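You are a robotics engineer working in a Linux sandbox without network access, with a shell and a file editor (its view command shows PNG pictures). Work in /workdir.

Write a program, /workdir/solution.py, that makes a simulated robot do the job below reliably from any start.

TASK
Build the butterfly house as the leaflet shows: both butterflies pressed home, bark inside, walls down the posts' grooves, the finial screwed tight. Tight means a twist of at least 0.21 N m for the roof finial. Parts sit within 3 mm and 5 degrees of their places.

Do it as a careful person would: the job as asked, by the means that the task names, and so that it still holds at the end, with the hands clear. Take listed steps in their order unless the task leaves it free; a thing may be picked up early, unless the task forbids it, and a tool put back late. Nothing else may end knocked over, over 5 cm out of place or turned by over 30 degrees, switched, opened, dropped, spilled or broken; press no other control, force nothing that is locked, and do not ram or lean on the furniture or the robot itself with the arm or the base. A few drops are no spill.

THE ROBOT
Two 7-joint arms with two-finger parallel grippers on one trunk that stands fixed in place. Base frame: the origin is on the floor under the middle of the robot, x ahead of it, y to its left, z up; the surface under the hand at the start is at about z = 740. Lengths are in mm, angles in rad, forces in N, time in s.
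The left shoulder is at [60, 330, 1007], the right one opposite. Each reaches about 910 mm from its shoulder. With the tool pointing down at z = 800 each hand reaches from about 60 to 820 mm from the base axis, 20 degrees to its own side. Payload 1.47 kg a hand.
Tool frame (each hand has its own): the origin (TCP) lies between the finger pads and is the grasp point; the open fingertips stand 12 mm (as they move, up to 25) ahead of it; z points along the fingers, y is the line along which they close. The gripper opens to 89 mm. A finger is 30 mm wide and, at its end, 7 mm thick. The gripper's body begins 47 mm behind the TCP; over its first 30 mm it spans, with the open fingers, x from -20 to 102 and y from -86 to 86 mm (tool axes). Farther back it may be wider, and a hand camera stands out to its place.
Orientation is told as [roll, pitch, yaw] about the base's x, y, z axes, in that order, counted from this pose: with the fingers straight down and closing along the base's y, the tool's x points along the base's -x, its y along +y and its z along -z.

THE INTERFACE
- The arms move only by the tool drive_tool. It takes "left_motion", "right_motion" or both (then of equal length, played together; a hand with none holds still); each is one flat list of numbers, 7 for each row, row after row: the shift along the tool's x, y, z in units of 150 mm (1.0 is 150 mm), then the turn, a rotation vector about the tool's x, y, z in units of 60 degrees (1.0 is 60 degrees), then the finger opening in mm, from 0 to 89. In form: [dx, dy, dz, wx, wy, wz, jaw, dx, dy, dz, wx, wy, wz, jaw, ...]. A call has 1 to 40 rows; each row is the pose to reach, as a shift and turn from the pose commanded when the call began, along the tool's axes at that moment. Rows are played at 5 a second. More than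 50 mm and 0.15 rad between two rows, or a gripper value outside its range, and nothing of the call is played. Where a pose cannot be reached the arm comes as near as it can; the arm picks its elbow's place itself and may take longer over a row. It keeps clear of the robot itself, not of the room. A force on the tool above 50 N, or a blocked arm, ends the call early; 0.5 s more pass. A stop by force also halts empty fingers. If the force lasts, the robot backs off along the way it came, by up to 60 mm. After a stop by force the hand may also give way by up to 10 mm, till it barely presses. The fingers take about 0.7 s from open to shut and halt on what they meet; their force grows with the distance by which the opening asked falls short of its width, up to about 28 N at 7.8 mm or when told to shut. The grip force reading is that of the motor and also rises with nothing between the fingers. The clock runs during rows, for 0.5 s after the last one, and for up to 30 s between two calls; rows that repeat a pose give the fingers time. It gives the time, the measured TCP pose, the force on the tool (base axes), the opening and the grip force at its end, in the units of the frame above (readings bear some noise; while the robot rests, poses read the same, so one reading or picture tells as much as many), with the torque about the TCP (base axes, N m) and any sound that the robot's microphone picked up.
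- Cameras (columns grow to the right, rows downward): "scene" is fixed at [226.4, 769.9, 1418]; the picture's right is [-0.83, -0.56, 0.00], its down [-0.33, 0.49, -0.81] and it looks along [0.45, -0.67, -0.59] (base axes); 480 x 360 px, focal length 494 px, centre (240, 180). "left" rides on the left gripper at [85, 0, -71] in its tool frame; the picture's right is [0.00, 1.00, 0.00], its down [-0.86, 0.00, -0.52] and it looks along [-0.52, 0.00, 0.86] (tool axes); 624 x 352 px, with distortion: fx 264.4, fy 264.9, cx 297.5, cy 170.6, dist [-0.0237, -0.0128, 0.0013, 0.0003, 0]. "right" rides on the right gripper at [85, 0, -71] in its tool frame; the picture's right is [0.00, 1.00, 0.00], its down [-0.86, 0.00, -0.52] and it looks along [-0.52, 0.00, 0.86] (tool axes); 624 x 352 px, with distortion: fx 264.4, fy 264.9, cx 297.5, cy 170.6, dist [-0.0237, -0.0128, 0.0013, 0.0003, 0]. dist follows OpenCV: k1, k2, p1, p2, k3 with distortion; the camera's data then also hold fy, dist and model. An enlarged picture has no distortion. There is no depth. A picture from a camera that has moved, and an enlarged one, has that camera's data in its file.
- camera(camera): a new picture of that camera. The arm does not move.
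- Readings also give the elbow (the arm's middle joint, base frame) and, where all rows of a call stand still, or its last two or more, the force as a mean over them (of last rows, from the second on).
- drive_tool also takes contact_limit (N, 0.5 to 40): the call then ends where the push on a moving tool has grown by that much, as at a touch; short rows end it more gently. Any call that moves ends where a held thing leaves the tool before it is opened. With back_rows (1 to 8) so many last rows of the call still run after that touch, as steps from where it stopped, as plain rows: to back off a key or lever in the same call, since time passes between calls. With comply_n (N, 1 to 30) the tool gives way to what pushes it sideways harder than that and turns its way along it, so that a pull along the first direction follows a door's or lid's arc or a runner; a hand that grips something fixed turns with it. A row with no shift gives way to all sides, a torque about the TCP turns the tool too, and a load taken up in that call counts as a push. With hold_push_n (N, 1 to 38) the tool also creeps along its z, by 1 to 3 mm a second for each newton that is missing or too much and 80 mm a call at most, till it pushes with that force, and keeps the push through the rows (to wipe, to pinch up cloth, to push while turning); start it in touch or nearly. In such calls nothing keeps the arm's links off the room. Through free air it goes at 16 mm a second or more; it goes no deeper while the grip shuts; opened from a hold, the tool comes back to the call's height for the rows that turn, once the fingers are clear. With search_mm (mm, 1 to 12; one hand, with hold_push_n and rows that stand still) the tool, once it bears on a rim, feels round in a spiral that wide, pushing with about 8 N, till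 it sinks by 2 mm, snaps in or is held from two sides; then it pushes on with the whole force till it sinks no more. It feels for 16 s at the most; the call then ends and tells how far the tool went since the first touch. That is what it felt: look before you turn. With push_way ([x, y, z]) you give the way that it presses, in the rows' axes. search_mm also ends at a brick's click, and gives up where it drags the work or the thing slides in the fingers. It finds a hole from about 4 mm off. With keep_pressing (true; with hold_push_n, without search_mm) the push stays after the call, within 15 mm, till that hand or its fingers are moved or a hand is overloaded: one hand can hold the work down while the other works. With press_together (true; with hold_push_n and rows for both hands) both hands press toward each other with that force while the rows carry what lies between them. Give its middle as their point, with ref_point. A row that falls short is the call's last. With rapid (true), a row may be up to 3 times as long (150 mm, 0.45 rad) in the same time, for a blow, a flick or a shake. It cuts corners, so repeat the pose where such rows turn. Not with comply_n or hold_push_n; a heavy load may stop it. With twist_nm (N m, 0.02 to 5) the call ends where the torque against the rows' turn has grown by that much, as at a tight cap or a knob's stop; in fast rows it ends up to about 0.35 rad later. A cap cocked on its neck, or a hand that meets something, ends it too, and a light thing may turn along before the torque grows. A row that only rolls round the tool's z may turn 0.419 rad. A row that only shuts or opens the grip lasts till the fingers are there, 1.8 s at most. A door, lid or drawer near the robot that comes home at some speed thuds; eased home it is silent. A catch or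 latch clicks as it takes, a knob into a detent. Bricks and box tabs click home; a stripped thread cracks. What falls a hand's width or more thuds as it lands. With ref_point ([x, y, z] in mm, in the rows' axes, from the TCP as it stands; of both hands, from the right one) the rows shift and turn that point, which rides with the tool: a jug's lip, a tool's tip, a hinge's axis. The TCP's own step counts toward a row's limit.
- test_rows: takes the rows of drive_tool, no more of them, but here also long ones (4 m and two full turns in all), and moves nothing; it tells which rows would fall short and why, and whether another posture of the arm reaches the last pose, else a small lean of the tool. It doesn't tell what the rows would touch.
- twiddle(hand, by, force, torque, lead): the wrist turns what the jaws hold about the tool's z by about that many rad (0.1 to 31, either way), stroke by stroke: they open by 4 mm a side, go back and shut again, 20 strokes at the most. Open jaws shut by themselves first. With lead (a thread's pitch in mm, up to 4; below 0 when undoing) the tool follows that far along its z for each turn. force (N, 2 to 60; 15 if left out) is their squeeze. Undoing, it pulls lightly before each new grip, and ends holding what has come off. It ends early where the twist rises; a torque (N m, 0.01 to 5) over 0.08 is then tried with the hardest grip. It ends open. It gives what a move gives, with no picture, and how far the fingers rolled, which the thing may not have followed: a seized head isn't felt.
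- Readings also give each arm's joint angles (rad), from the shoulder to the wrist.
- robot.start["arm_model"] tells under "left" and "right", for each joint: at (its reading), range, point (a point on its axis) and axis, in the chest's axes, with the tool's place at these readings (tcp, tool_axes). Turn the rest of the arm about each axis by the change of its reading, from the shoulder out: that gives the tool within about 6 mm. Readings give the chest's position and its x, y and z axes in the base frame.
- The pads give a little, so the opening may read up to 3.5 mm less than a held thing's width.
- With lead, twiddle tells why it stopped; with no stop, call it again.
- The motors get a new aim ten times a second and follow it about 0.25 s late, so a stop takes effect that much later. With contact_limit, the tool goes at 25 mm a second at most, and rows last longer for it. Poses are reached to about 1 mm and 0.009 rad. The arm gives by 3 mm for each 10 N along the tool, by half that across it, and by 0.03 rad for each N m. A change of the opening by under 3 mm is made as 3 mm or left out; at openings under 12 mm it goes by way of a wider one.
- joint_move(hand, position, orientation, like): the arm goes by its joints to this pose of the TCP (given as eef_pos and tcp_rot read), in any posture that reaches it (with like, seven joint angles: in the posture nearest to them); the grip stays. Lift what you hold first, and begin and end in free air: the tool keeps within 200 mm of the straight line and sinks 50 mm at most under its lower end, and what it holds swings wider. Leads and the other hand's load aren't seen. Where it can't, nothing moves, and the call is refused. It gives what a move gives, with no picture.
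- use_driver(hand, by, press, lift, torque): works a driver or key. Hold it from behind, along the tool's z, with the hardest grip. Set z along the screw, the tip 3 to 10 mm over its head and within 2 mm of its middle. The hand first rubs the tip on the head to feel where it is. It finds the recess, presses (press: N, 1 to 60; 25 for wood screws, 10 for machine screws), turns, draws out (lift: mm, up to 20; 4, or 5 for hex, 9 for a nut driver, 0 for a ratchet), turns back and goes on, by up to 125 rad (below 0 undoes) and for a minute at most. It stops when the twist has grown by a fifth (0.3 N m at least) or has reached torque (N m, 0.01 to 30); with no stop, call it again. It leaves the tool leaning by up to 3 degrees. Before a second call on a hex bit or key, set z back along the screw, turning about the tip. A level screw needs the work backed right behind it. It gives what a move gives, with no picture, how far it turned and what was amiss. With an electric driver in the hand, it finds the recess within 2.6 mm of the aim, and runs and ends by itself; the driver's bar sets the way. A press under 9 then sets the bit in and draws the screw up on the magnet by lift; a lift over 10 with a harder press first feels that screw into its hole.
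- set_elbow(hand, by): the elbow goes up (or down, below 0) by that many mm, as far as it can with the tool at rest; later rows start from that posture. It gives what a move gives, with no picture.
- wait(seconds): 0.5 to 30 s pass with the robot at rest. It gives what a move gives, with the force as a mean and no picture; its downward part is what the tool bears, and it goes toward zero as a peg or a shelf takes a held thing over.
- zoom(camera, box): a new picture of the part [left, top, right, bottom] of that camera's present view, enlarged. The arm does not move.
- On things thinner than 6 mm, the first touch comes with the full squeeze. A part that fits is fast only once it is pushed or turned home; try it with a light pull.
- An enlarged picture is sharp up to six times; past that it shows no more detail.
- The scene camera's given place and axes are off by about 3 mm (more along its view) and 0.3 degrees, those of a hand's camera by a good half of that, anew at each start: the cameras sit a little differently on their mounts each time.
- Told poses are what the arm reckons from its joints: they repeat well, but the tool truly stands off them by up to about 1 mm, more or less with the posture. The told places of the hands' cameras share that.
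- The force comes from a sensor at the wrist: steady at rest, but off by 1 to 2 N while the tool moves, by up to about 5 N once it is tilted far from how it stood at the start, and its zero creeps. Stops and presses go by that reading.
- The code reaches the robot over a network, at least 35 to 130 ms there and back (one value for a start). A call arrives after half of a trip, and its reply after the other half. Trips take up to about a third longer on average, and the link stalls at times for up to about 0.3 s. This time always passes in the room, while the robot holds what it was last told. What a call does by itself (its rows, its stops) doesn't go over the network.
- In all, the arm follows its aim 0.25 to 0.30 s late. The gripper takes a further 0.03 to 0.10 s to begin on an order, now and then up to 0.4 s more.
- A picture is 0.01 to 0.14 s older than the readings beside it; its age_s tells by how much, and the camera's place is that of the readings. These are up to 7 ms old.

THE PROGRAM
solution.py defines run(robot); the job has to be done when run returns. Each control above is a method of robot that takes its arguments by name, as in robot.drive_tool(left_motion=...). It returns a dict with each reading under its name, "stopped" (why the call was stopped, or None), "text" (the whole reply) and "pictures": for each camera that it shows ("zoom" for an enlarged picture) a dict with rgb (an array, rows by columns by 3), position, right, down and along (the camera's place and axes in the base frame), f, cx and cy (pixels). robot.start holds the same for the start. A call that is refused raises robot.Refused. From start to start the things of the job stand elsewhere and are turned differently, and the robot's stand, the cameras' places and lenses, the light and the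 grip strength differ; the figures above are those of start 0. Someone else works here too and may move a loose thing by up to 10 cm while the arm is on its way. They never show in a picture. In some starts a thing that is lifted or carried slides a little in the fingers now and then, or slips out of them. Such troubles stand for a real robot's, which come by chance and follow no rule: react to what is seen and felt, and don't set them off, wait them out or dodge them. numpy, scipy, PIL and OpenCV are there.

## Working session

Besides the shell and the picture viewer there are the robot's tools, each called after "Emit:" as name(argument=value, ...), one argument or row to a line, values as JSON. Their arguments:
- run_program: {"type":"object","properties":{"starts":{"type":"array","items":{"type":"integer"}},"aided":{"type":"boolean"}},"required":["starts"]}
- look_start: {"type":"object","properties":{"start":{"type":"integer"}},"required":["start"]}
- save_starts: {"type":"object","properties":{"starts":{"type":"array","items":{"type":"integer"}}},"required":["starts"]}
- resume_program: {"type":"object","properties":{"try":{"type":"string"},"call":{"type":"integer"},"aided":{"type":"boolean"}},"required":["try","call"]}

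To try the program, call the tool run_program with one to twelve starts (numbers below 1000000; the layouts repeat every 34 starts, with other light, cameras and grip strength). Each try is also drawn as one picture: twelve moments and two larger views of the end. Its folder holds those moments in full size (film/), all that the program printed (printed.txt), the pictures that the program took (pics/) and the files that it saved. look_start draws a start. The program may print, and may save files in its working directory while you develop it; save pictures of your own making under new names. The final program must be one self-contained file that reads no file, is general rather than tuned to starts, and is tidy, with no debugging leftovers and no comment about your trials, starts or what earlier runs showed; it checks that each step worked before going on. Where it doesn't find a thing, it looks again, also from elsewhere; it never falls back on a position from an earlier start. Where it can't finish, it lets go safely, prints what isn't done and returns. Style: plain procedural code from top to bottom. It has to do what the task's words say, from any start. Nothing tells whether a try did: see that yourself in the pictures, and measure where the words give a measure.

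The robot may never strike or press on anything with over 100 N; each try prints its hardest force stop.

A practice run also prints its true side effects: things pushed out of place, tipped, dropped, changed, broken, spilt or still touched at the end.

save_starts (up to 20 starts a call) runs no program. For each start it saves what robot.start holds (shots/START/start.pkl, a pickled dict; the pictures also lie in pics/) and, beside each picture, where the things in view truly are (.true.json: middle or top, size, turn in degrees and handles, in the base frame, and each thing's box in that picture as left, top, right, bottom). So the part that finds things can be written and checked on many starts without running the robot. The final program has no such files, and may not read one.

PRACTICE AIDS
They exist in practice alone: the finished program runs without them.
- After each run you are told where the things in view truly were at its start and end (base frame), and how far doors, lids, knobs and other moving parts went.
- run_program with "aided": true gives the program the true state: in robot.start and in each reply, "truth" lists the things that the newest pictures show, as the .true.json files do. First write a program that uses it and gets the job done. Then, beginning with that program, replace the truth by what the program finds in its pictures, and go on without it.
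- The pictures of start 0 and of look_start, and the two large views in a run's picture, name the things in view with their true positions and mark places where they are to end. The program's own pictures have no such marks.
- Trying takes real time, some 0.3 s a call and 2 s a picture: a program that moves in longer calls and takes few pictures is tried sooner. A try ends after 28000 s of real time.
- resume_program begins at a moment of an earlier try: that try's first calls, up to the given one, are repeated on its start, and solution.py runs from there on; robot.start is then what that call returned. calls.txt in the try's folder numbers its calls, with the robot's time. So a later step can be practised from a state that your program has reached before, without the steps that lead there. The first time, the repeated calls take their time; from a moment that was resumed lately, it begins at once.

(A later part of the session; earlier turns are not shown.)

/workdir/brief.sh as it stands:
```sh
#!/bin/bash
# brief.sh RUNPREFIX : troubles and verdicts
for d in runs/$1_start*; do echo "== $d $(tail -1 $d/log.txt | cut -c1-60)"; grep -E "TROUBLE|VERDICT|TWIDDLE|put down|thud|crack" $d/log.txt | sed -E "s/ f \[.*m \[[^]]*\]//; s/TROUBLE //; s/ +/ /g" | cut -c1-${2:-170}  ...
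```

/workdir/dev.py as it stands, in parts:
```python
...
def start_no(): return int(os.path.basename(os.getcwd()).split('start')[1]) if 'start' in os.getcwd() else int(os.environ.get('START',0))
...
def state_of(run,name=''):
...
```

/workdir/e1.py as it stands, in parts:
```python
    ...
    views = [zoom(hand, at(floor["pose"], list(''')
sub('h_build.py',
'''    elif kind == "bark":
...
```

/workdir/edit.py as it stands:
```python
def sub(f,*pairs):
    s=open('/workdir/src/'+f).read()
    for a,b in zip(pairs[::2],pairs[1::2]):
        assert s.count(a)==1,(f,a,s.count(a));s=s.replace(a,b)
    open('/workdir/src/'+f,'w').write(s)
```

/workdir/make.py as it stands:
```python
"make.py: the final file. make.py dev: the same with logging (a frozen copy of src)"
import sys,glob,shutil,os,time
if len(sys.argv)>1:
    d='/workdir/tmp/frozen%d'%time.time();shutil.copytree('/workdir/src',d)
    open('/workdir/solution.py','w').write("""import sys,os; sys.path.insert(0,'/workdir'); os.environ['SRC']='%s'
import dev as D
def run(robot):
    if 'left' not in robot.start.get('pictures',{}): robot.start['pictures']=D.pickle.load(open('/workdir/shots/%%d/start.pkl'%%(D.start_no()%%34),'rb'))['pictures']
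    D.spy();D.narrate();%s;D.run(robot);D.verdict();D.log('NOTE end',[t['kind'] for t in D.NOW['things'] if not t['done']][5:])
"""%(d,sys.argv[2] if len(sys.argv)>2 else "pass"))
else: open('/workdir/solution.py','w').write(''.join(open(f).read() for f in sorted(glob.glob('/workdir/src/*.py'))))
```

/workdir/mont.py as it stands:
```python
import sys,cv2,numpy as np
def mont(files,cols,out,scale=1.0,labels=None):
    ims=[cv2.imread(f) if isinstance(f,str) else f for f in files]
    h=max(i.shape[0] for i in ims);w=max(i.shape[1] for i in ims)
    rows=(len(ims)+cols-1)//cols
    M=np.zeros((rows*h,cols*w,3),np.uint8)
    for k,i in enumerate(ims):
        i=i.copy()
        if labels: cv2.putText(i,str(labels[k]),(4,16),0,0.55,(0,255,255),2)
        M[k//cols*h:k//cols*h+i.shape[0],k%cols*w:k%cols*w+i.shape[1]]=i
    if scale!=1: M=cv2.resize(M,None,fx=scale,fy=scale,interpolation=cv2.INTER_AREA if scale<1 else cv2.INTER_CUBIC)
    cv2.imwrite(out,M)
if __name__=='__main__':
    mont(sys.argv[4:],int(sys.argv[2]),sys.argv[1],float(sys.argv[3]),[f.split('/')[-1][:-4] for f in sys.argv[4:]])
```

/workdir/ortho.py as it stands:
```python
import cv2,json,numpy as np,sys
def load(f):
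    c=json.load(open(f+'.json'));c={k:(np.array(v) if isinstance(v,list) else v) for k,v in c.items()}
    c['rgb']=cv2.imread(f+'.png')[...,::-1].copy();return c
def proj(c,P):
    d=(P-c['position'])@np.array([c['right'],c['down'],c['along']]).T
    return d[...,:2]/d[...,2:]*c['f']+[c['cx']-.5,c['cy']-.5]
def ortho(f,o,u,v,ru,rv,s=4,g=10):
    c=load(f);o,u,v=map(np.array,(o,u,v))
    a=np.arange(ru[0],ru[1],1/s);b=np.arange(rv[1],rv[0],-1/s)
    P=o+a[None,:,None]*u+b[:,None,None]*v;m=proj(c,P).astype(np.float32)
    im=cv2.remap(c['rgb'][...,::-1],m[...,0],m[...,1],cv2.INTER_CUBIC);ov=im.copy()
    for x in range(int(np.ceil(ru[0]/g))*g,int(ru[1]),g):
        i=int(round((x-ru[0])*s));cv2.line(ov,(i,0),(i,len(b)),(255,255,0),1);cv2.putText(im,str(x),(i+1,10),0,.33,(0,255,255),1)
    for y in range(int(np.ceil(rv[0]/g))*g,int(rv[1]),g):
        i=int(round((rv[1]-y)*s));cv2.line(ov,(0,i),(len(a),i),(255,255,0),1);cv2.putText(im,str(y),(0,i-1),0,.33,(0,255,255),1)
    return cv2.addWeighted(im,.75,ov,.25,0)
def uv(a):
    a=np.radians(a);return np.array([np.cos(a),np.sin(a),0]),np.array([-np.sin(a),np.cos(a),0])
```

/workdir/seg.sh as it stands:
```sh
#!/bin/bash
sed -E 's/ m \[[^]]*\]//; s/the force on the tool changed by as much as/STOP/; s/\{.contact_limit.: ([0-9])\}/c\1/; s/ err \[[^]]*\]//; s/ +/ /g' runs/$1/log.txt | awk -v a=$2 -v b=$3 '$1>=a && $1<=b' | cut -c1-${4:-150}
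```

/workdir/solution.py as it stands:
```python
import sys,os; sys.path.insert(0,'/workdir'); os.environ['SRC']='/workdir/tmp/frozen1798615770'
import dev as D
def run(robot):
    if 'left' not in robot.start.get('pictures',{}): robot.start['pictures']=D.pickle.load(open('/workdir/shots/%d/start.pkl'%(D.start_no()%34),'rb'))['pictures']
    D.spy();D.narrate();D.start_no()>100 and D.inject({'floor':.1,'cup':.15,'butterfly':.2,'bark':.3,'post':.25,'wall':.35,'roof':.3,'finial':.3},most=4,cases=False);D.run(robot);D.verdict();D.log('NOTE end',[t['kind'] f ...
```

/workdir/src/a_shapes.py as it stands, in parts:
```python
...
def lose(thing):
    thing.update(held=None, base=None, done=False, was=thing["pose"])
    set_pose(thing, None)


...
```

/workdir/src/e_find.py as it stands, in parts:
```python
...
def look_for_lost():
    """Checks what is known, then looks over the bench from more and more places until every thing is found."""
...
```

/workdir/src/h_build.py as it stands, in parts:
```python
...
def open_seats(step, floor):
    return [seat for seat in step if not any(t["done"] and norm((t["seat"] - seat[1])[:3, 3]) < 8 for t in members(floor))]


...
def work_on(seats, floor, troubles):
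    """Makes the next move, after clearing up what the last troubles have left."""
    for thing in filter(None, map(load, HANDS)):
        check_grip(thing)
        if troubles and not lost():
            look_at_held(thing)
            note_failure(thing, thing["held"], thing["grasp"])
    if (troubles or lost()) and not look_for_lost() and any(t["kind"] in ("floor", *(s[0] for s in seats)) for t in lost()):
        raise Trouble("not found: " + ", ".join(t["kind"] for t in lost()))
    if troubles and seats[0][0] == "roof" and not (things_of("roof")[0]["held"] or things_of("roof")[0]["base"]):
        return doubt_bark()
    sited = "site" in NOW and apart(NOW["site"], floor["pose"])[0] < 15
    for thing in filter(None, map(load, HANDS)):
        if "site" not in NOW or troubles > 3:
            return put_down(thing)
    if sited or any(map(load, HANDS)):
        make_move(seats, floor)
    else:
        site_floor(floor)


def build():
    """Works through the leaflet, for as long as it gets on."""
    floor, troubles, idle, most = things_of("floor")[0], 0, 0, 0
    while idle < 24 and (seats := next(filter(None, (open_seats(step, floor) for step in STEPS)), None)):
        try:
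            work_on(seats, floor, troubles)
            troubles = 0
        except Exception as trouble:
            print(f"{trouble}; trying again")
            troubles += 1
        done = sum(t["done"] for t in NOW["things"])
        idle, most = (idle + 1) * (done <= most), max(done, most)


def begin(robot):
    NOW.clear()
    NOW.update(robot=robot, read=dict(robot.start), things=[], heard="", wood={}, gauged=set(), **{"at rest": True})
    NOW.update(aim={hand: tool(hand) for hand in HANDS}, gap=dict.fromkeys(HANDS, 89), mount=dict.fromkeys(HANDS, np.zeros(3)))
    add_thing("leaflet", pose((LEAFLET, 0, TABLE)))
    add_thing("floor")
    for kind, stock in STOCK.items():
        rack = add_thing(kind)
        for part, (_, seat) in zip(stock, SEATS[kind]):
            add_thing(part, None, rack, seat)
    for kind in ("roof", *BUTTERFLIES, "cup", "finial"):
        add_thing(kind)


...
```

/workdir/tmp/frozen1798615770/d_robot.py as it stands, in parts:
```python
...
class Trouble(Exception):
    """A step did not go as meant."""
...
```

```bash
cd /workdir && for s in 110 116 124; do echo == $s; grep -E "DROP|no part can|would not go in|GIVE UP" runs/030_start$s/log.txt | cut -c1-170 | awk 'NR<=14'; done; grep -n -B3 -A3 "DROP" runs/030_start124/log.txt | grep -E "#[0-9]+|DROP" | cut -c1-110 | tail -14;  grep -n -B3 -A3 "DROP" runs/030_start110/log.txt | grep -E "#[0-9]+|DROP" | cut -c1-110 | tail -8
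```

```text
== 110
 401.9 NOTE DROP 1 orange butterfly from [444.  60. 946.] truth [([531, 33, 770], 'tilt', 75, 'yaw', -21.0)]
 997.1 NOTE DROP 2 bark from [ 570.  -54. 1013.] truth [([474, -190, 810], 'tilt', 0, 'yaw', -85.0), ([678, -62, 745], 'tilt', 90, 'yaw', 18.0)]
2358.7 NOTE DROP 3 side wall from [618. 244. 981.] truth [([577, 200, 758], 'tilt', 81, 'yaw', -63.0), ([822, 200, 821], 'tilt', 2, 'yaw', -62.0)]
2409.6 NOTE DROP 4 side wall from [693.  -2. 931.] truth [([577, 200, 758], 'tilt', 81, 'yaw', -63.0), ([827, 62, 743], 'tilt', 90, 'yaw', -83.0)]
2546.2 TROUBLE no part can be brought to its seat
2558.7 TROUBLE no part can be brought to its seat
2558.7 TROUBLE no part can be brought to its seat
2558.7 TROUBLE no part can be brought to its seat
2558.7 TROUBLE no part can be brought to its seat
2558.7 TROUBLE no part can be brought to its seat
2558.7 TROUBLE no part can be brought to its seat
2558.7 TROUBLE no part can be brought to its seat
2558.7 TROUBLE no part can be brought to its seat
2558.7 TROUBLE no part can be brought to its seat
== 116
 116.7 NOTE DROP 1 orange butterfly from [ 481. -236.  944.] truth [([459, -197, 752], 'tilt', 80, 'yaw', 149.0)]
 858.6 NOTE DROP 2 post from [488.  60. 953.] truth [([576, -81, 829], 'tilt', 0, 'yaw', 89.0), ([427, 28, 750], 'tilt', 90, 'yaw', 141.0), ([500, 241, 829], 'tilt', 0, '
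 975.3 NOTE DROP 3 post from [562.  96. 891.] truth [([576, -81, 829], 'tilt', 0, 'yaw', 89.0), ([427, 28, 750], 'tilt', 90, 'yaw', 141.0), ([486, -80, 829], 'tilt', 0, '
1272.0 NOTE DROP 4 side wall from [ 658.  -45. 1066.] truth [([801, 125, 756], 'tilt', 90, 'yaw', 113.0), ([782, 203, 821], 'tilt', 5, 'yaw', -103.0)]
1614.1 TROUBLE the side wall would not go in
1702.6 TROUBLE the side wall would not go in
1854.9 TROUBLE the side wall would not go in
1942.8 TROUBLE the side wall would not go in
2081.8 TROUBLE the side wall would not go in
2182.7 TROUBLE the side wall would not go in
2390.0 TROUBLE the side wall would not go in
2466.7 TROUBLE the side wall would not go in
2609.8 TROUBLE the side wall would not go in
2702.5 TROUBLE the side wall would not go in
== 124
 495.6 NOTE DROP 1 bark from [632. -65. 967.] truth [([532, -7, 811], 'tilt', 0, 'yaw', -90.0), ([522, -86, 745], 'tilt', 90, 'yaw', 92.0)]
 853.6 NOTE DROP 2 post from [489.  55. 880.] truth [([486, -33, 829], 'tilt', 0, 'yaw', 0.0), ([577, -33, 829], 'tilt', 0, 'yaw', 89.0), ([618, 251, 829], 'tilt', 0, 'ya
1221.6 NOTE DROP 3 back wall from [760. 309. 934.] truth [([813, 187, 763], 'tilt', 90, 'yaw', 23.0)]
1232.9 TROUBLE no part can be brought to its seat
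1232.9 TROUBLE no part can be brought to its seat
1232.9 TROUBLE no part can be brought to its seat
1232.9 TROUBLE no part can be brought to its seat
1232.9 TROUBLE no part can be brought to its seat
1232.9 TROUBLE no part can be brought to its seat
1232.9 TROUBLE no part can be brought to its seat
1232.9 TROUBLE no part can be brought to its seat
1232.9 TROUBLE no part can be brought to its seat
1232.9 TROUBLE no part can be brought to its seat
1232.9 TROUBLE no part can be brought to its seat
452- 494.4 #392 wait {'seconds': 2} l at [ 631.6  -59.6 1015.6] gap 52.0 f [0.1, -0.3, 0.2] m [0.06, 0.0, -0.0
453- 495.6 #393 drive  l at [ 631.6  -59.6 1015.6] gap 0.0 f [0.0, -0.3, 0.2] m [0.05, -0.02, -0.02]  
454- 495.6 #394 camer {'camera': 'scene'} l at [ 631.6  -59.6 1015.6] gap 0.0 f [0.0, -0.3, 0.2] m [0.05, -0.0
455: 495.6 NOTE DROP 1 bark from [632. -65. 967.] truth [([532, -7, 811], 'tilt', 0, 'yaw', -90.0), ([522, -86
797- 852.4 #725 wait {'seconds': 2} l at [488.4  55.1 945.6] gap 32.4 f [-0.3, 0.3, 8.1] m [0.19, 0.07, 0.01] 
798- 853.6 #726 drive  l at [488.7  55.1 945.4] gap 0.0 f [-0.5, -0.6, 7.0] m [0.06, 0.08, 0.0]  
799- 853.6 #727 camer {'camera': 'scene'} l at [488.7  55.1 945.4] gap 0.0 f [-0.5, -0.6, 7.0] m [0.06, 0.08, 
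800: 853.6 NOTE DROP 2 post from [489.  55. 880.] truth [([486, -33, 829], 'tilt', 0, 'yaw', 0.0), ([577, -33,
802- 855.5 #729 drive  l at [470.6 101.1 994.6] gap 0.0 f [0.0, 0.0, 0.0] m [0.0, 0.0, -0.01]  
1158-1220.3 #1043 wait {'seconds': 2} l at [755.1 307.9 995.8] gap 88.8 f [0.4, 0.4, 0.3] m [-0.06, 0.04, 0.0]
1159-1221.6 #1044 drive  l at [755.1 307.8 995.8] gap 0.0 f [0.2, 0.4, 0.0] m [-0.05, 0.0, -0.01]  
1160-1221.6 #1045 camer {'camera': 'scene'} l at [755.1 307.8 995.8] gap 0.0 f [0.2, 0.4, 0.0] m [-0.05, 0.0, 
1161:1221.6 NOTE DROP 3 back wall from [760. 309. 934.] truth [([813, 187, 763], 'tilt', 90, 'yaw', 23.0)]
2180-2358.7 #2157 drive  l at [ 617.1  242.4 1042.9] gap 0.0 f [0.2, 0.3, -0.6] m [-0.07, 0.0, -0.01]  
2181-2358.7 #2158 camer {'camera': 'scene'} l at [ 617.1  242.4 1042.9] gap 0.0 f [0.2, 0.3, -0.6] m [-0.07, 0
2182:2358.7 NOTE DROP 3 side wall from [618. 244. 981.] truth [([577, 200, 758], 'tilt', 81, 'yaw', -63.0), ([
2237-2408.2 #2218 wait {'seconds': 2} l at [680.5  12.9 990.2] gap 88.9 f [0.4, 0.2, -0.4] m [-0.03, 0.02, 0.0
2238-2409.6 #2219 drive  l at [680.5  12.9 990.2] gap 0.0 f [0.4, 0.1, -0.1] m [-0.03, 0.03, 0.0]  
2239-2409.6 #2220 camer {'camera': 'scene'} l at [680.5  12.9 990.2] gap 0.0 f [0.4, 0.1, -0.1] m [-0.03, 0.03
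2240:2409.6 NOTE DROP 4 side wall from [693.  -2. 931.] truth [([577, 200, 758], 'tilt', 81, 'yaw', -63.0), ([
2242-2411.3 #2222 drive  l at [ 723.4   40.1 1020.2] gap 0.0 f [0.4, 0.3, 0.0] m [-0.04, 0.01, -0.02]  
```

```bash
cd /workdir && bash seg.sh 030_start110 1425 1500 190
```

```text
1425.5 #1309 wait {'seconds': 0.5} l at [503.7 -17.5 915.7] gap 20.1 f [0.7, 0.6, -0.1] 
1425.5 FIT refit floor m0.80 len7736 moved 1.6 mm 0.3 deg [547.6 28.4 738.5 -89.2 0.3 0.1] vs truth [-1.5 1.4 -1.6]
1425.5 FIT side_view floor m0.87 len5216 moved 1.6 mm 0.2 deg [547.9 27.8 739.9 -89.3 0.1 -0. ] vs truth [-1.1 1.3 -0.1]
1425.5 FIT refit_held post m0.84 len2285 moved 0.1 mm 0.1 deg [503.7 -16.9 768. 0.9 -0.2 0.2] vs truth [-0.7 0.7 -1.5]
1425.5 FIT refit_held post m0.84 len2285 moved 0.1 mm 0.1 deg [503.7 -16.9 768. 0.9 -0.2 0.2] vs truth [-0.7 0.7 -1.5]
1427.7 #1314 drive c6 l at [504.1 -17.4 909.3] gap 20.1 f [0.6, 0.8, -0.1] 
1428.7 #1315 wait {'seconds': 0.5} l at [504. -17.5 909.3] gap 20.1 f [0.6, 0.6, -0.4] 
1429.5 #1316 drive c6 l at [503.5 -18.2 909.1] gap 20.1 f [0.5, 0.5, -0.1] 
1430.6 #1317 wait {'seconds': 0.5} l at [503.7 -18. 908.9] gap 20.1 f [0.7, 0.6, -0.2] 
1431.4 #1318 drive c6 l at [503.7 -18. 908.8] gap 20.1 f [0.8, 0.5, -0.3] 
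1432.4 #1319 wait {'seconds': 0.5} l at [503.7 -18.1 908.8] gap 20.1 f [0.8, 0.7, -0.4] 
1434.8 #1320 drive c3 l at [504.2 -17.8 899.3] gap 20.1 f [0.3, 0.4, 0.1] 
1436.7 #1321 drive c4 l at [504.8 -18. 895.1] gap 20.1 f [0.8, 0.4, 0.3] STOP 
1437.8 #1322 wait {'seconds': 0.5} l at [504.3 -18.1 895.1] gap 20.1 f [1.2, -0.1, -0.2] 
1437.8 LEFT True [ 0.2 -0. 0.2] floor drop 0
1438.8 #1323 drive l at [504.2 -17.9 894.9] gap 33.8 f [0.8, 0.7, 0.1] 
1440.2 #1324 drive l at [504.3 -18. 954.9] gap 33.8 f [0.9, 0.8, -0.4] 
1441.2 #1325 wait {'seconds': 0.5} l at [504.5 -18.2 955. ] gap 33.8 f [0.5, 0.7, 0.0] 
1441.2 FIT refit floor m0.84 len9440 moved 1.3 mm 0.4 deg [548.3 28. 739. -89.5 0.3 0.1] vs truth [-0.8 1.1 -1. ]
1441.2 FIT refit post m0.93 len2161 moved 0.9 mm 0.4 deg [503.4 -17.2 748.2 0.4 0.1 0.3] vs truth [-0.4 1.3 -0.3]
1441.2 TRUE [('bark', [-0.4, 0.3, -0.5], 180)]
1441.2 SEAT [ 44.7 -45.3 9.4 89.9 0.2 0.1]
1441.2 MOVE post left 0 20 [ 521. 195. 748. -179. -0. -0.]
1443.4 #1329 drive l at [504.6 -18.2 955.1] gap 33.8 f [0.6, 0.7, 0.2] 
1444.8 #1330 wait {'seconds': 0.5} l at [504.5 -18.2 955.1] gap 33.8 f [0.6, 0.8, -0.4] 
1444.8 FIT is_gone floor m0.81 len3987 moved 1.1 mm 0.1 deg [547.6 27.2 740.1 -89.3 -0. -0. ] vs truth [-1.3 0.9 0.1]
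1446.2 #1332 drive l at [443.8 -33.4 982.7] gap 33.8 f [0.7, 0.8, -0.3] 
1447.5 #1333 joint l at [ 326.7 -42.6 1012.4] gap 33.8 f [0.7, 0.5, -0.4] 
1448.6 #1334 joint l at [418.6 29.1 994.3] gap 33.8 f [0.8, 0.9, -0.1] 
1449.7 #1335 wait {'seconds': 0.5} l at [418.5 28.9 994.6] gap 33.8 f [0.6, 0.5, -0.2] 
1449.7 FIT is_gone floor m0.80 len3998 moved 1.1 mm 0.2 deg [547.6 27.2 740.2 -89.3 -0. -0. ] vs truth [-1.4 0.8 0.2]
1456.1 #1337 drive {'contact_limit': 10} l at [498.8 140. 967.1] gap 33.8 f [0.7, 0.4, -0.1] 
1457.2 #1338 joint l at [522.3 195.4 955.3] gap 33.8 f [0.5, 0.9, 0.1] 
1457.2 travelled, posture off 0.03
1458.2 #1339 wait {'seconds': 0.5} l at [522.4 194.4 954.9] gap 33.8 f [0.7, 0.7, -0.3] 
1458.2 FIT refit post rack m0.89 len2665 moved 1.1 mm 0.1 deg [521. 220.1 739. 91.3 -0.1 0. ] 
1458.2 FIT refit post m0.92 len1599 moved 0.7 mm 0.2 deg [ 521.6 195.2 748.9 -178.7 -0.2 -0. ] vs truth [-0.2 0.2 0.4]
1459.9 #1343 drive l at [521.9 196. 956. ] gap 33.8 f [0.8, 0.8, 0.1] 
1460.9 #1344 wait {'seconds': 0.5} l at [521.8 195.9 955.9] gap 33.8 f [0.6, 0.8, -0.1] 
1463.9 #1345 drive c5 l at [522.1 195.1 895.2] gap 33.8 f [0.6, 0.5, 0.4] 
1464.9 #1346 drive l at [522.1 195.2 895.4] gap 20.1 f [0.6, 0.8, 0.1] 
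1466.3 #1347 drive l at [521.7 195. 940.3] gap 20.1 f [0.9, 0.3, -0.6] 
1466.3 took
1468.5 #1348 drive l at [ 522.4 195.2 1100.6] gap 20.1 f [0.8, 0.9, -1.0] 
1469.6 #1349 wait {'seconds': 0.5} l at [ 522.4 195.1 1101. ] gap 20.1 f [0.5, 0.8, -0.7] 
1469.6 FIT is_gone floor m0.81 len4010 moved 0.9 mm 0.1 deg [547.6 27.4 739.9 -89.3 -0. -0. ] vs truth [-1.3 1. -0.1]
1471.8 #1351 drive l at [ 557.3 134.7 1101.7] gap 20.1 f [0.8, 0.9, -1.1] 
1472.8 #1352 wait {'seconds': 0.5} l at [ 557.2 134.6 1101.5] gap 20.1 f [0.6, 0.6, -0.8] 
1472.8 FIT is_gone floor m0.82 len4011 moved 1.0 mm 0.2 deg [547.5 27.4 740. -89.3 -0. -0.1] vs truth [-1.4 1.1 0. ]
1480.7 #1354 drive {'contact_limit': 10} l at [592.1 73.1 940.8] gap 20.1 f [0.5, 0.8, -0.7] 
1480.7 travelled, posture off 0.19
1481.7 #1355 wait {'seconds': 0.5} l at [592.2 73.4 941.2] gap 20.1 f [0.5, 0.8, -0.8] 
1481.7 FIT refit floor m0.82 len9212 moved 2.2 mm 0.3 deg [547.9 26.9 738.1 -89.3 0.2 -0.2] vs truth [-0.7 0.2 -1.8]
1484.4 #1359 joint r at [ 500.6 -98.9 1119.5] gap 54.0 f [1.7, 1.0, -0.1] 
1484.4 travelled, posture off 0.09
1485.5 #1360 wait {'seconds': 0.5} r at [ 499.7 -100.3 1120.5] gap 54.0 f [1.4, 0.8, -0.4] 
1485.5 FIT side_view floor m0.82 len4601 moved 3.2 mm 0.5 deg [548.5 24.6 740.2 -89.7 -0.1 -0. ] vs truth [-0.5 -1.3 0.2]
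1485.5 FIT refit_held post m0.79 len1817 moved 0.3 mm 0.1 deg [ 592.3 74.7 794.4 -179.7 -0.1 -0.5] vs truth [-0.6 1. -0.1]
1485.5 FIT refit_held post m0.79 len1834 moved 0.3 mm 0.2 deg [ 592.3 74.7 794.3 -179.8 -0.1 -0.5] vs truth [-0.6 1. -0.2]
1485.5 FIT refit_held post m0.79 len1827 moved 8.7 mm 0.2 deg [ 592.3 74.7 794.2 -179.8 -0.1 -0.5] vs truth [-0.6 0.9 -0.3]
1485.5 FIT refit_held post m0.62 len1893 moved 8.2 mm 0.4 deg [ 592.3 75.6 768.5 -179.5 -0.1 -0.9] vs truth [ -0.6 1.4 -26. ]
1489.1 #1362 drive c6 l at [593.1 71.9 914.9] gap 20.1 f [0.6, 0.7, -0.6] 
1490.1 #1363 wait {'seconds': 0.5} l at [593.1 71.9 914.8] gap 20.1 f [0.6, 0.7, -0.8] 
1490.1 FIT refit floor m0.85 len8842 moved 1.7 mm 0.2 deg [547.7 27. 738.3 -89.4 0.1 -0.2] vs truth [-0.9 0.4 -1.6]
1493.0 #1367 joint r at [ 419.1 -490.3 1119.9] gap 54.0 f [1.5, 0.5, -0.4] 
1493.0 travelled, posture off 0.09
1494.0 #1368 wait {'seconds': 0.5} r at [ 419.5 -490. 1119.9] gap 54.0 f [1.5, 0.5, -0.5] 
1494.0 FIT side_view floor m0.84 len5584 moved 1.9 mm 0.3 deg [547.5 26.7 740.2 -89.5 0. 0. ] vs truth [-1.5 0.4 0.2]
1494.0 FIT refit_held post m0.75 len1549 moved 0.4 mm 0.1 deg [ 592.9 71.9 767.9 -179.2 -0. -0.1] vs truth [-1. 0.8 -0.6]
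1494.0 FIT refit_held post m0.75 len1550 moved 0.4 mm 0.1 deg [ 592.9 71.9 767.9 -179.2 -0. -0.1] vs truth [-1.1 0.8 -0.6]
1494.0 FIT refit_held post m0.75 len1552 moved 8.8 mm 0.1 deg [ 592.9 71.9 767.9 -179.2 -0. -0.1] vs truth [-1. 0.8 -0.6]
1494.0 FIT refit_held post m0.59 len1620 moved 7.2 mm 0.6 deg [ 592.8 72.4 757.2 -179.6 -0. -0.5] vs truth [ -1.1 0.7 -11.3]
1496.3 #1370 drive c6 l at [592.7 71.7 908.1] gap 20.1 f [0.6, 0.9, -0.8] 
1497.4 #1371 wait {'seconds': 0.5} l at [592.8 71.6 908.6] gap 20.1 f [0.6, 0.7, -0.4] 
1498.2 #1372 drive c6 l at [593.1 71.4 908.3] gap 20.1 f [0.7, 0.8, -0.9] 
1499.2 #1373 wait {'seconds': 0.5} l at [592.9 71.6 908.4] gap 20.1 f [0.5, 0.8, -0.8] 
```

```bash
cd /workdir
python make.py dev && cat solution.py
```

```text
import sys,os; sys.path.insert(0,'/workdir'); os.environ['SRC']='/workdir/tmp/frozen1798623256'
import dev as D
def run(robot):
    if 'left' not in robot.start.get('pictures',{}): robot.start['pictures']=D.pickle.load(open('/workdir/shots/%d/start.pkl'%(D.start_no()%34),'rb'))['pictures']
    D.spy();D.narrate();pass;D.run(robot);D.verdict();D.log('NOTE end',[t['kind'] for t in D.NOW['things'] if not t['done']][5:])
```

Emit:
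resume_program(
  try="030_start124",
  call=1045,
  aided=true,
)

```text
start 124: the program ran to its end; ended at 9333 s after 4955 calls; force stops 0; side effects: none; picture: runs/031_start124/film.png
truly, at the start (base frame, mm): butterfly house floor middle [711.0, -39.0, 862.0], turned -162.0 degrees; grooved corner post middle [604.0, 350.0, 829.0], turned 99.0 degrees; grooved corner post middle [611.0, 301.0, 829.0], turned 99.0 degrees; grooved corner post middle [619.0, 251.0, 829.0], turned -171.0 degrees; grooved corner post middle [626.0, 202.0, 829.0], turned -171.0 degrees; plain back wall middle [818.0, 318.0, 821.0], turned -70.0 degrees; one-slot side wall middle [725.0, 283.0, 821.0], turned -70.0 degrees; one-slot side wall middle [855.0, 220.0, 821.0], turned -70.0 degrees; three-slot front wall middle [761.0, 186.0, 821.0], turned -70.0 degrees; bark strip middle [510.0, -165.0, 810.0], turned -90.0 degrees; bark strip middle [510.0, -215.0, 810.0], turned -90.0 degrees; butterfly house roof middle [723.0, -326.0, 774.0], turned -137.0 degrees; copper nectar cup middle [436.0, -258.0, 754.0], turned -81.0 degrees; roof finial middle [573.0, -414.0, 754.0], turned -159.0 degrees; orange stem butterfly middle [494.0, -449.0, 752.0], turned -31.0 degrees; blue stem butterfly middle [474.0, -118.0, 752.0], turned 160.0 degrees
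truly, at the end (base frame, mm): butterfly house floor middle [562.0, 10.0, 862.0], turned 89.0 degrees; grooved corner post middle [483.0, -34.0, 829.0], turned -1.0 degrees; grooved corner post middle [573.0, -35.0, 829.0], turned 89.0 degrees; grooved corner post middle [575.0, 55.0, 829.0], turned 179.0 degrees; grooved corner post middle [485.0, 57.0, 829.0], turned -91.0 degrees; plain back wall middle [813.0, 187.0, 763.0], turned 23.0 degrees; one-slot side wall middle [528.0, -35.0, 835.0], turned 179.0 degrees; one-slot side wall middle [531.0, 56.0, 835.0], turned 179.0 degrees; three-slot front wall middle [757.0, 184.0, 821.0], turned -70.0 degrees; bark strip middle [529.0, -8.0, 810.0], turned -91.0 degrees; bark strip middle [530.0, 30.0, 810.0], turned 89.0 degrees; butterfly house roof middle [723.0, -326.0, 774.0], turned -137.0 degrees; copper nectar cup middle [627.0, 9.0, 762.0], turned -146.0 degrees; roof finial middle [573.0, -414.0, 754.0], turned -159.0 degrees; orange stem butterfly middle [634.0, -43.0, 779.0], turned 89.0 degrees; blue stem butterfly middle [636.0, 61.0, 779.0], turned 89.0 degrees
the fingers did not get hold of the orange butterfly; trying again
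the fingers did not get hold of the orange butterfly; trying again
the fingers did not get hold of the orange butterfly; trying again
not found: wall rack, bark, bark, post, post; trying again
not found: wall rack, bark, bark, post, post; trying again
not found: wall rack, bark, bark, post, post; trying again
not found: wall rack, bark, bark, post, post; trying again
not found: wall rack, bark, bark, post, post; trying again
not found: wall rack, bark, bark, post, post; trying again
not found: wall rack, bark, bark, post, post; trying again
not found: wall rack, bark, bark, post, post; trying again
not found: wall rack, bark, bark, post, post; trying again
not found: wall rack, bark, bark, post, post; trying again
not found: wall rack, bark, bark, post, post; trying again
not found: wall rack, bark, bark, post, post; trying again
not found: wall rack, bark, bark, post, post; trying again
not found: wall rack, bark, bark, post, post; trying again
not found: wall rack, bark, bark, post, post; trying again
not found: wall rack, bark, bark, post, post; trying again
not found: wall rack, bark, bark, post, post; trying again
not found: wall rack, bark, bark, post, post; trying again
not found: wall rack, bark, bark, post, post; trying again
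not found: wall rack, bark, bark, post, post; trying again
not found: wall rack, bark, bark, post, post; trying again
not found: wall rack, bark, bark, post, post; trying again
not found: wall rack, bark, bark, post, post; trying again
not found: wall rack, bark, bark, post, post; trying again
Not done: bark, bark, post, post, post, post, side wall, side wall, back wall, front wall, roof, finial
```

```bash
cd /workdir && cat >> dev.py <<'EOF'
def resume_state(run,name=''):
    "practice only: go on with the notes of an earlier try"
    g=globals();_b=g['begin']
    def begin(robot):
        _b(robot);fl=state_of(run%start_no(),name);NOW['site']=fl['pose']
        for t in NOW['things']:
            if t['pose'] is not None and not t['base'] and t['kind'] in LONG: lose(t)
        look_for_lost()
    g['begin']=begin
EOF
python make.py dev "D.resume_state('030_start%d')"
```

```text
(no output)
```

Emit:
resume_program(
  try="030_start124",
  call=1045,
  aided=true,
)

```text
start 124: the program ran to its end; ended at 1841 s after 406 calls; force stops 0; side effects: none; picture: runs/032_start124/film.png
truly, at the start (base frame, mm): butterfly house floor middle [711.0, -39.0, 862.0], turned -162.0 degrees; grooved corner post middle [604.0, 350.0, 829.0], turned 99.0 degrees; grooved corner post middle [611.0, 301.0, 829.0], turned 99.0 degrees; grooved corner post middle [619.0, 251.0, 829.0], turned -171.0 degrees; grooved corner post middle [626.0, 202.0, 829.0], turned -171.0 degrees; plain back wall middle [818.0, 318.0, 821.0], turned -70.0 degrees; one-slot side wall middle [725.0, 283.0, 821.0], turned -70.0 degrees; one-slot side wall middle [855.0, 220.0, 821.0], turned -70.0 degrees; three-slot front wall middle [761.0, 186.0, 821.0],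 turned -70.0 degrees; bark strip middle [510.0, -165.0, 810.0], turned -90.0 degrees; bark strip middle [510.0, -215.0, 810.0], turned -90.0 degrees; butterfly house roof middle [723.0, -326.0, 774.0], turned -137.0 degrees; copper nectar cup middle [436.0, -258.0, 754.0], turned -81.0 degrees; roof finial middle [573.0, -414.0, 754.0], turned -159.0 degrees; orange stem butterfly middle [494.0, -449.0, 752.0], turned -31.0 degrees; blue stem butterfly middle [474.0, -118.0, 752.0], turned 160.0 degrees
truly, at the end (base frame, mm): butterfly house floor middle [565.0, 9.0, 862.0], turned 89.0 degrees; grooved corner post middle [486.0, -35.0, 829.0], turned -1.0 degrees; grooved corner post middle [576.0, -36.0, 829.0], turned 89.0 degrees; grooved corner post middle [578.0, 53.0, 829.0], turned 179.0 degrees; grooved corner post middle [487.0, 55.0, 829.0], turned -91.0 degrees; plain back wall middle [487.0, 9.0, 835.0], turned 89.0 degrees; one-slot side wall middle [532.0, -36.0, 835.0], turned 180.0 degrees; one-slot side wall middle [533.0, 54.0, 835.0], turned 179.0 degrees; bark strip middle [532.0, -9.0, 810.0], turned -91.0 degrees; bark strip middle [532.0, 29.0, 810.0], turned 89.0 degrees; butterfly house roof middle [532.0, 9.0, 937.0], turned -91.0 degrees; copper nectar cup middle [630.0, 8.0, 762.0], turned -146.0 degrees; roof finial middle [532.0, 9.0, 992.0], turned 77.0 degrees; orange stem butterfly middle [637.0, -44.0, 779.0], turned 89.0 degrees; blue stem butterfly middle [638.0, 60.0, 779.0], turned 90.0 degrees
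The butterfly house is built.
```

```bash
cd /workdir && bash brief.sh 032 && grep -E "NOTE (drag|found|hand)|MOVE|VERDICT" runs/032_start124/log.txt | cut -c1-170; head -c 400 solution.py
```

```text
== runs/032_start124 1841.0 NOTE end []
1829.1 TWIDDLE twist 0.300
1841.0 VERDICT seen 15 of 15; off: []
1221.7 NOTE found side wall [531. -33. 760. 180.  -0.  -0.] floor vs truth 0.0 mm 0.0 deg
1221.7 NOTE found front wall [761. 186. 745. -69.   0.  -0.] wall rack vs truth 0.0 mm 0.0 deg
1221.7 NOTE found back wall [783. 255. 764.  23.  -0.  90.] None vs truth 0.0 mm 0.0 deg
1221.7 NOTE found side wall [532.  57. 760. 180.  -0.  -0.] floor vs truth 0.0 mm 0.0 deg
1221.7 NOTE found bark [532.  -7. 748. 180.  -0.  -0.] floor vs truth 0.0 mm 0.0 deg
1221.7 NOTE found bark [532.  31. 748. 180.  -0.  -0.] floor vs truth 0.0 mm 0.0 deg
1221.7 NOTE found post [487.  57. 749. -90.   0.  -0.] floor vs truth 0.0 mm 0.0 deg
1221.7 NOTE found post [577.  56. 749. 180.  -0.  -0.] floor vs truth 0.0 mm 0.0 deg
1221.7 NOTE found post [576. -34. 749.  90.  -0.   0.] floor vs truth 0.0 mm 0.0 deg
1221.7 NOTE found post [486. -33. 749.  -0.   0.   0.] floor vs truth 0.0 mm 0.0 deg
1221.7 NOTE found roof [ 721. -326.  740.   43.    0.   -0.] None vs truth 0.0 mm 0.0 deg
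1221.7 NOTE found orange butterfly [639. -41. 749.  90.  -0.   0.] floor vs truth 0.0 mm 0.0 deg
1221.7 NOTE found blue butterfly [640.  63. 750.  90.  -0.   0.] floor vs truth 0.0 mm 0.0 deg
1221.7 NOTE found cup [630.  11. 748.  -0.   0.   0.] floor vs truth 0.0 mm 0.0 deg
1221.7 NOTE found finial [ 568. -393.  755.    9.   -0.   92.] None vs truth 0.0 mm 0.0 deg
1232.1 NOTE found back wall [ 843.  117.  766. -157.    0.   90.] None vs truth 3.5 mm 179.9 deg
1232.1 NOTE drag back wall left [-12.  43.   0.]
1278.6 NOTE found back wall [773. 291. 766.  25.  -0.  90.] None vs truth 3.2 mm 0.3 deg
1278.6 MOVE back wall left 110 80.0 [773. 291. 766.  25.  -0.  90.]
1315.2 NOTE hand over back wall left 110 0 80
1337.4 NOTE handed
1376.8 MOVE front wall left 10 80 [761. 186. 745. -69.   0.  -0.]
1389.6 MOVE front wall left 0 80 [761. 187. 747. -70.   0.   5.]
1442.0 MOVE roof right 0 32 [ 721. -326.  740.   43.    0.   -0.]
1498.8 MOVE finial right 45 28.6 [ 568. -393.  755.    9.   -0.   92.]
1579.5 MOVE finial right 0 28.6 [ 495.  175.  741. -121.   -0.   -0.]
1841.0 VERDICT seen 15 of 15; off: []
import sys,os; sys.path.insert(0,'/workdir'); os.environ['SRC']='/workdir/tmp/frozen1798640425'
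import dev as D
def run(robot):
    if 'left' not in robot.start.get('pictures',{}): robot.start['pictures']=D.pickle.load(open('/workdir/shots/%d/start.pkl'%(D.start_no()%34),'rb'))['pictures']
    D.spy();D.narrate();D.resume_state('030_start%d');D.run(robot);D.verdict();D.log('NOTE end',[t['kind'] fo
```

View /workdir/runs/032_start124/film.png

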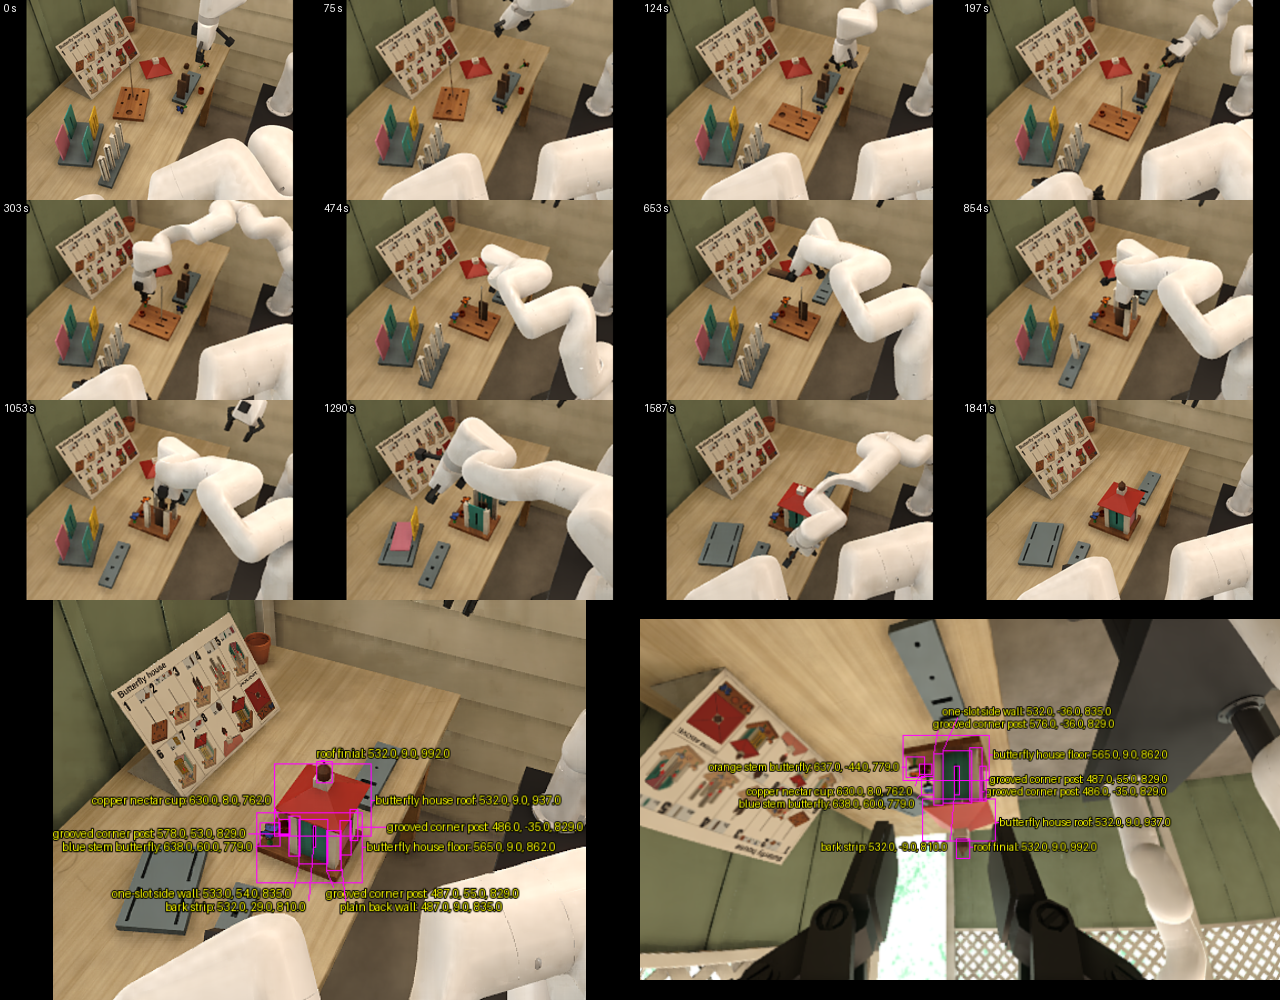

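```bash
cd /workdir && cat > e2.py <<'EOF'
from edit import sub
sub('h_build.py',
'''        raise Trouble("not found: "''','''        NOW["vain searches"] += 1
        raise Trouble("not found: "''',
'''    while idle < 24 and (seats := next(filter(None, (open_seats(step, floor) for step in STEPS)), None)):
''','''    while idle < 24 and NOW["vain searches"] < 5:
        seats = next(filter(None, (open_seats(step, floor) for step in STEPS)), None)
        if seats is None:
            break
''',
'''gauged=set(), **{"at rest": True})''','''gauged=set(),
               **{"at rest": True, "vain searches": 0})''')
EOF
python e2.py && export OMP_NUM_THREADS=1 && bash allsmoke.sh 0 3 2>&1 | tail -3 && python make.py && python -c "import ast;ast.parse(open('solution.py').read())" && python -m pyflakes solution.py 2>&1 | head; wc -l solution.py; grep -n -i -E "open\(|pickle|/workdir|start [0-9]|trial|debug" solution.py; cp -r src tmp/src_bak12; cp solution.py tmp/final12.py
```

```text
0 41s sim 488 []
3 44s sim 481 []
python3.13: No module named pyflakes
2639 solution.py
```

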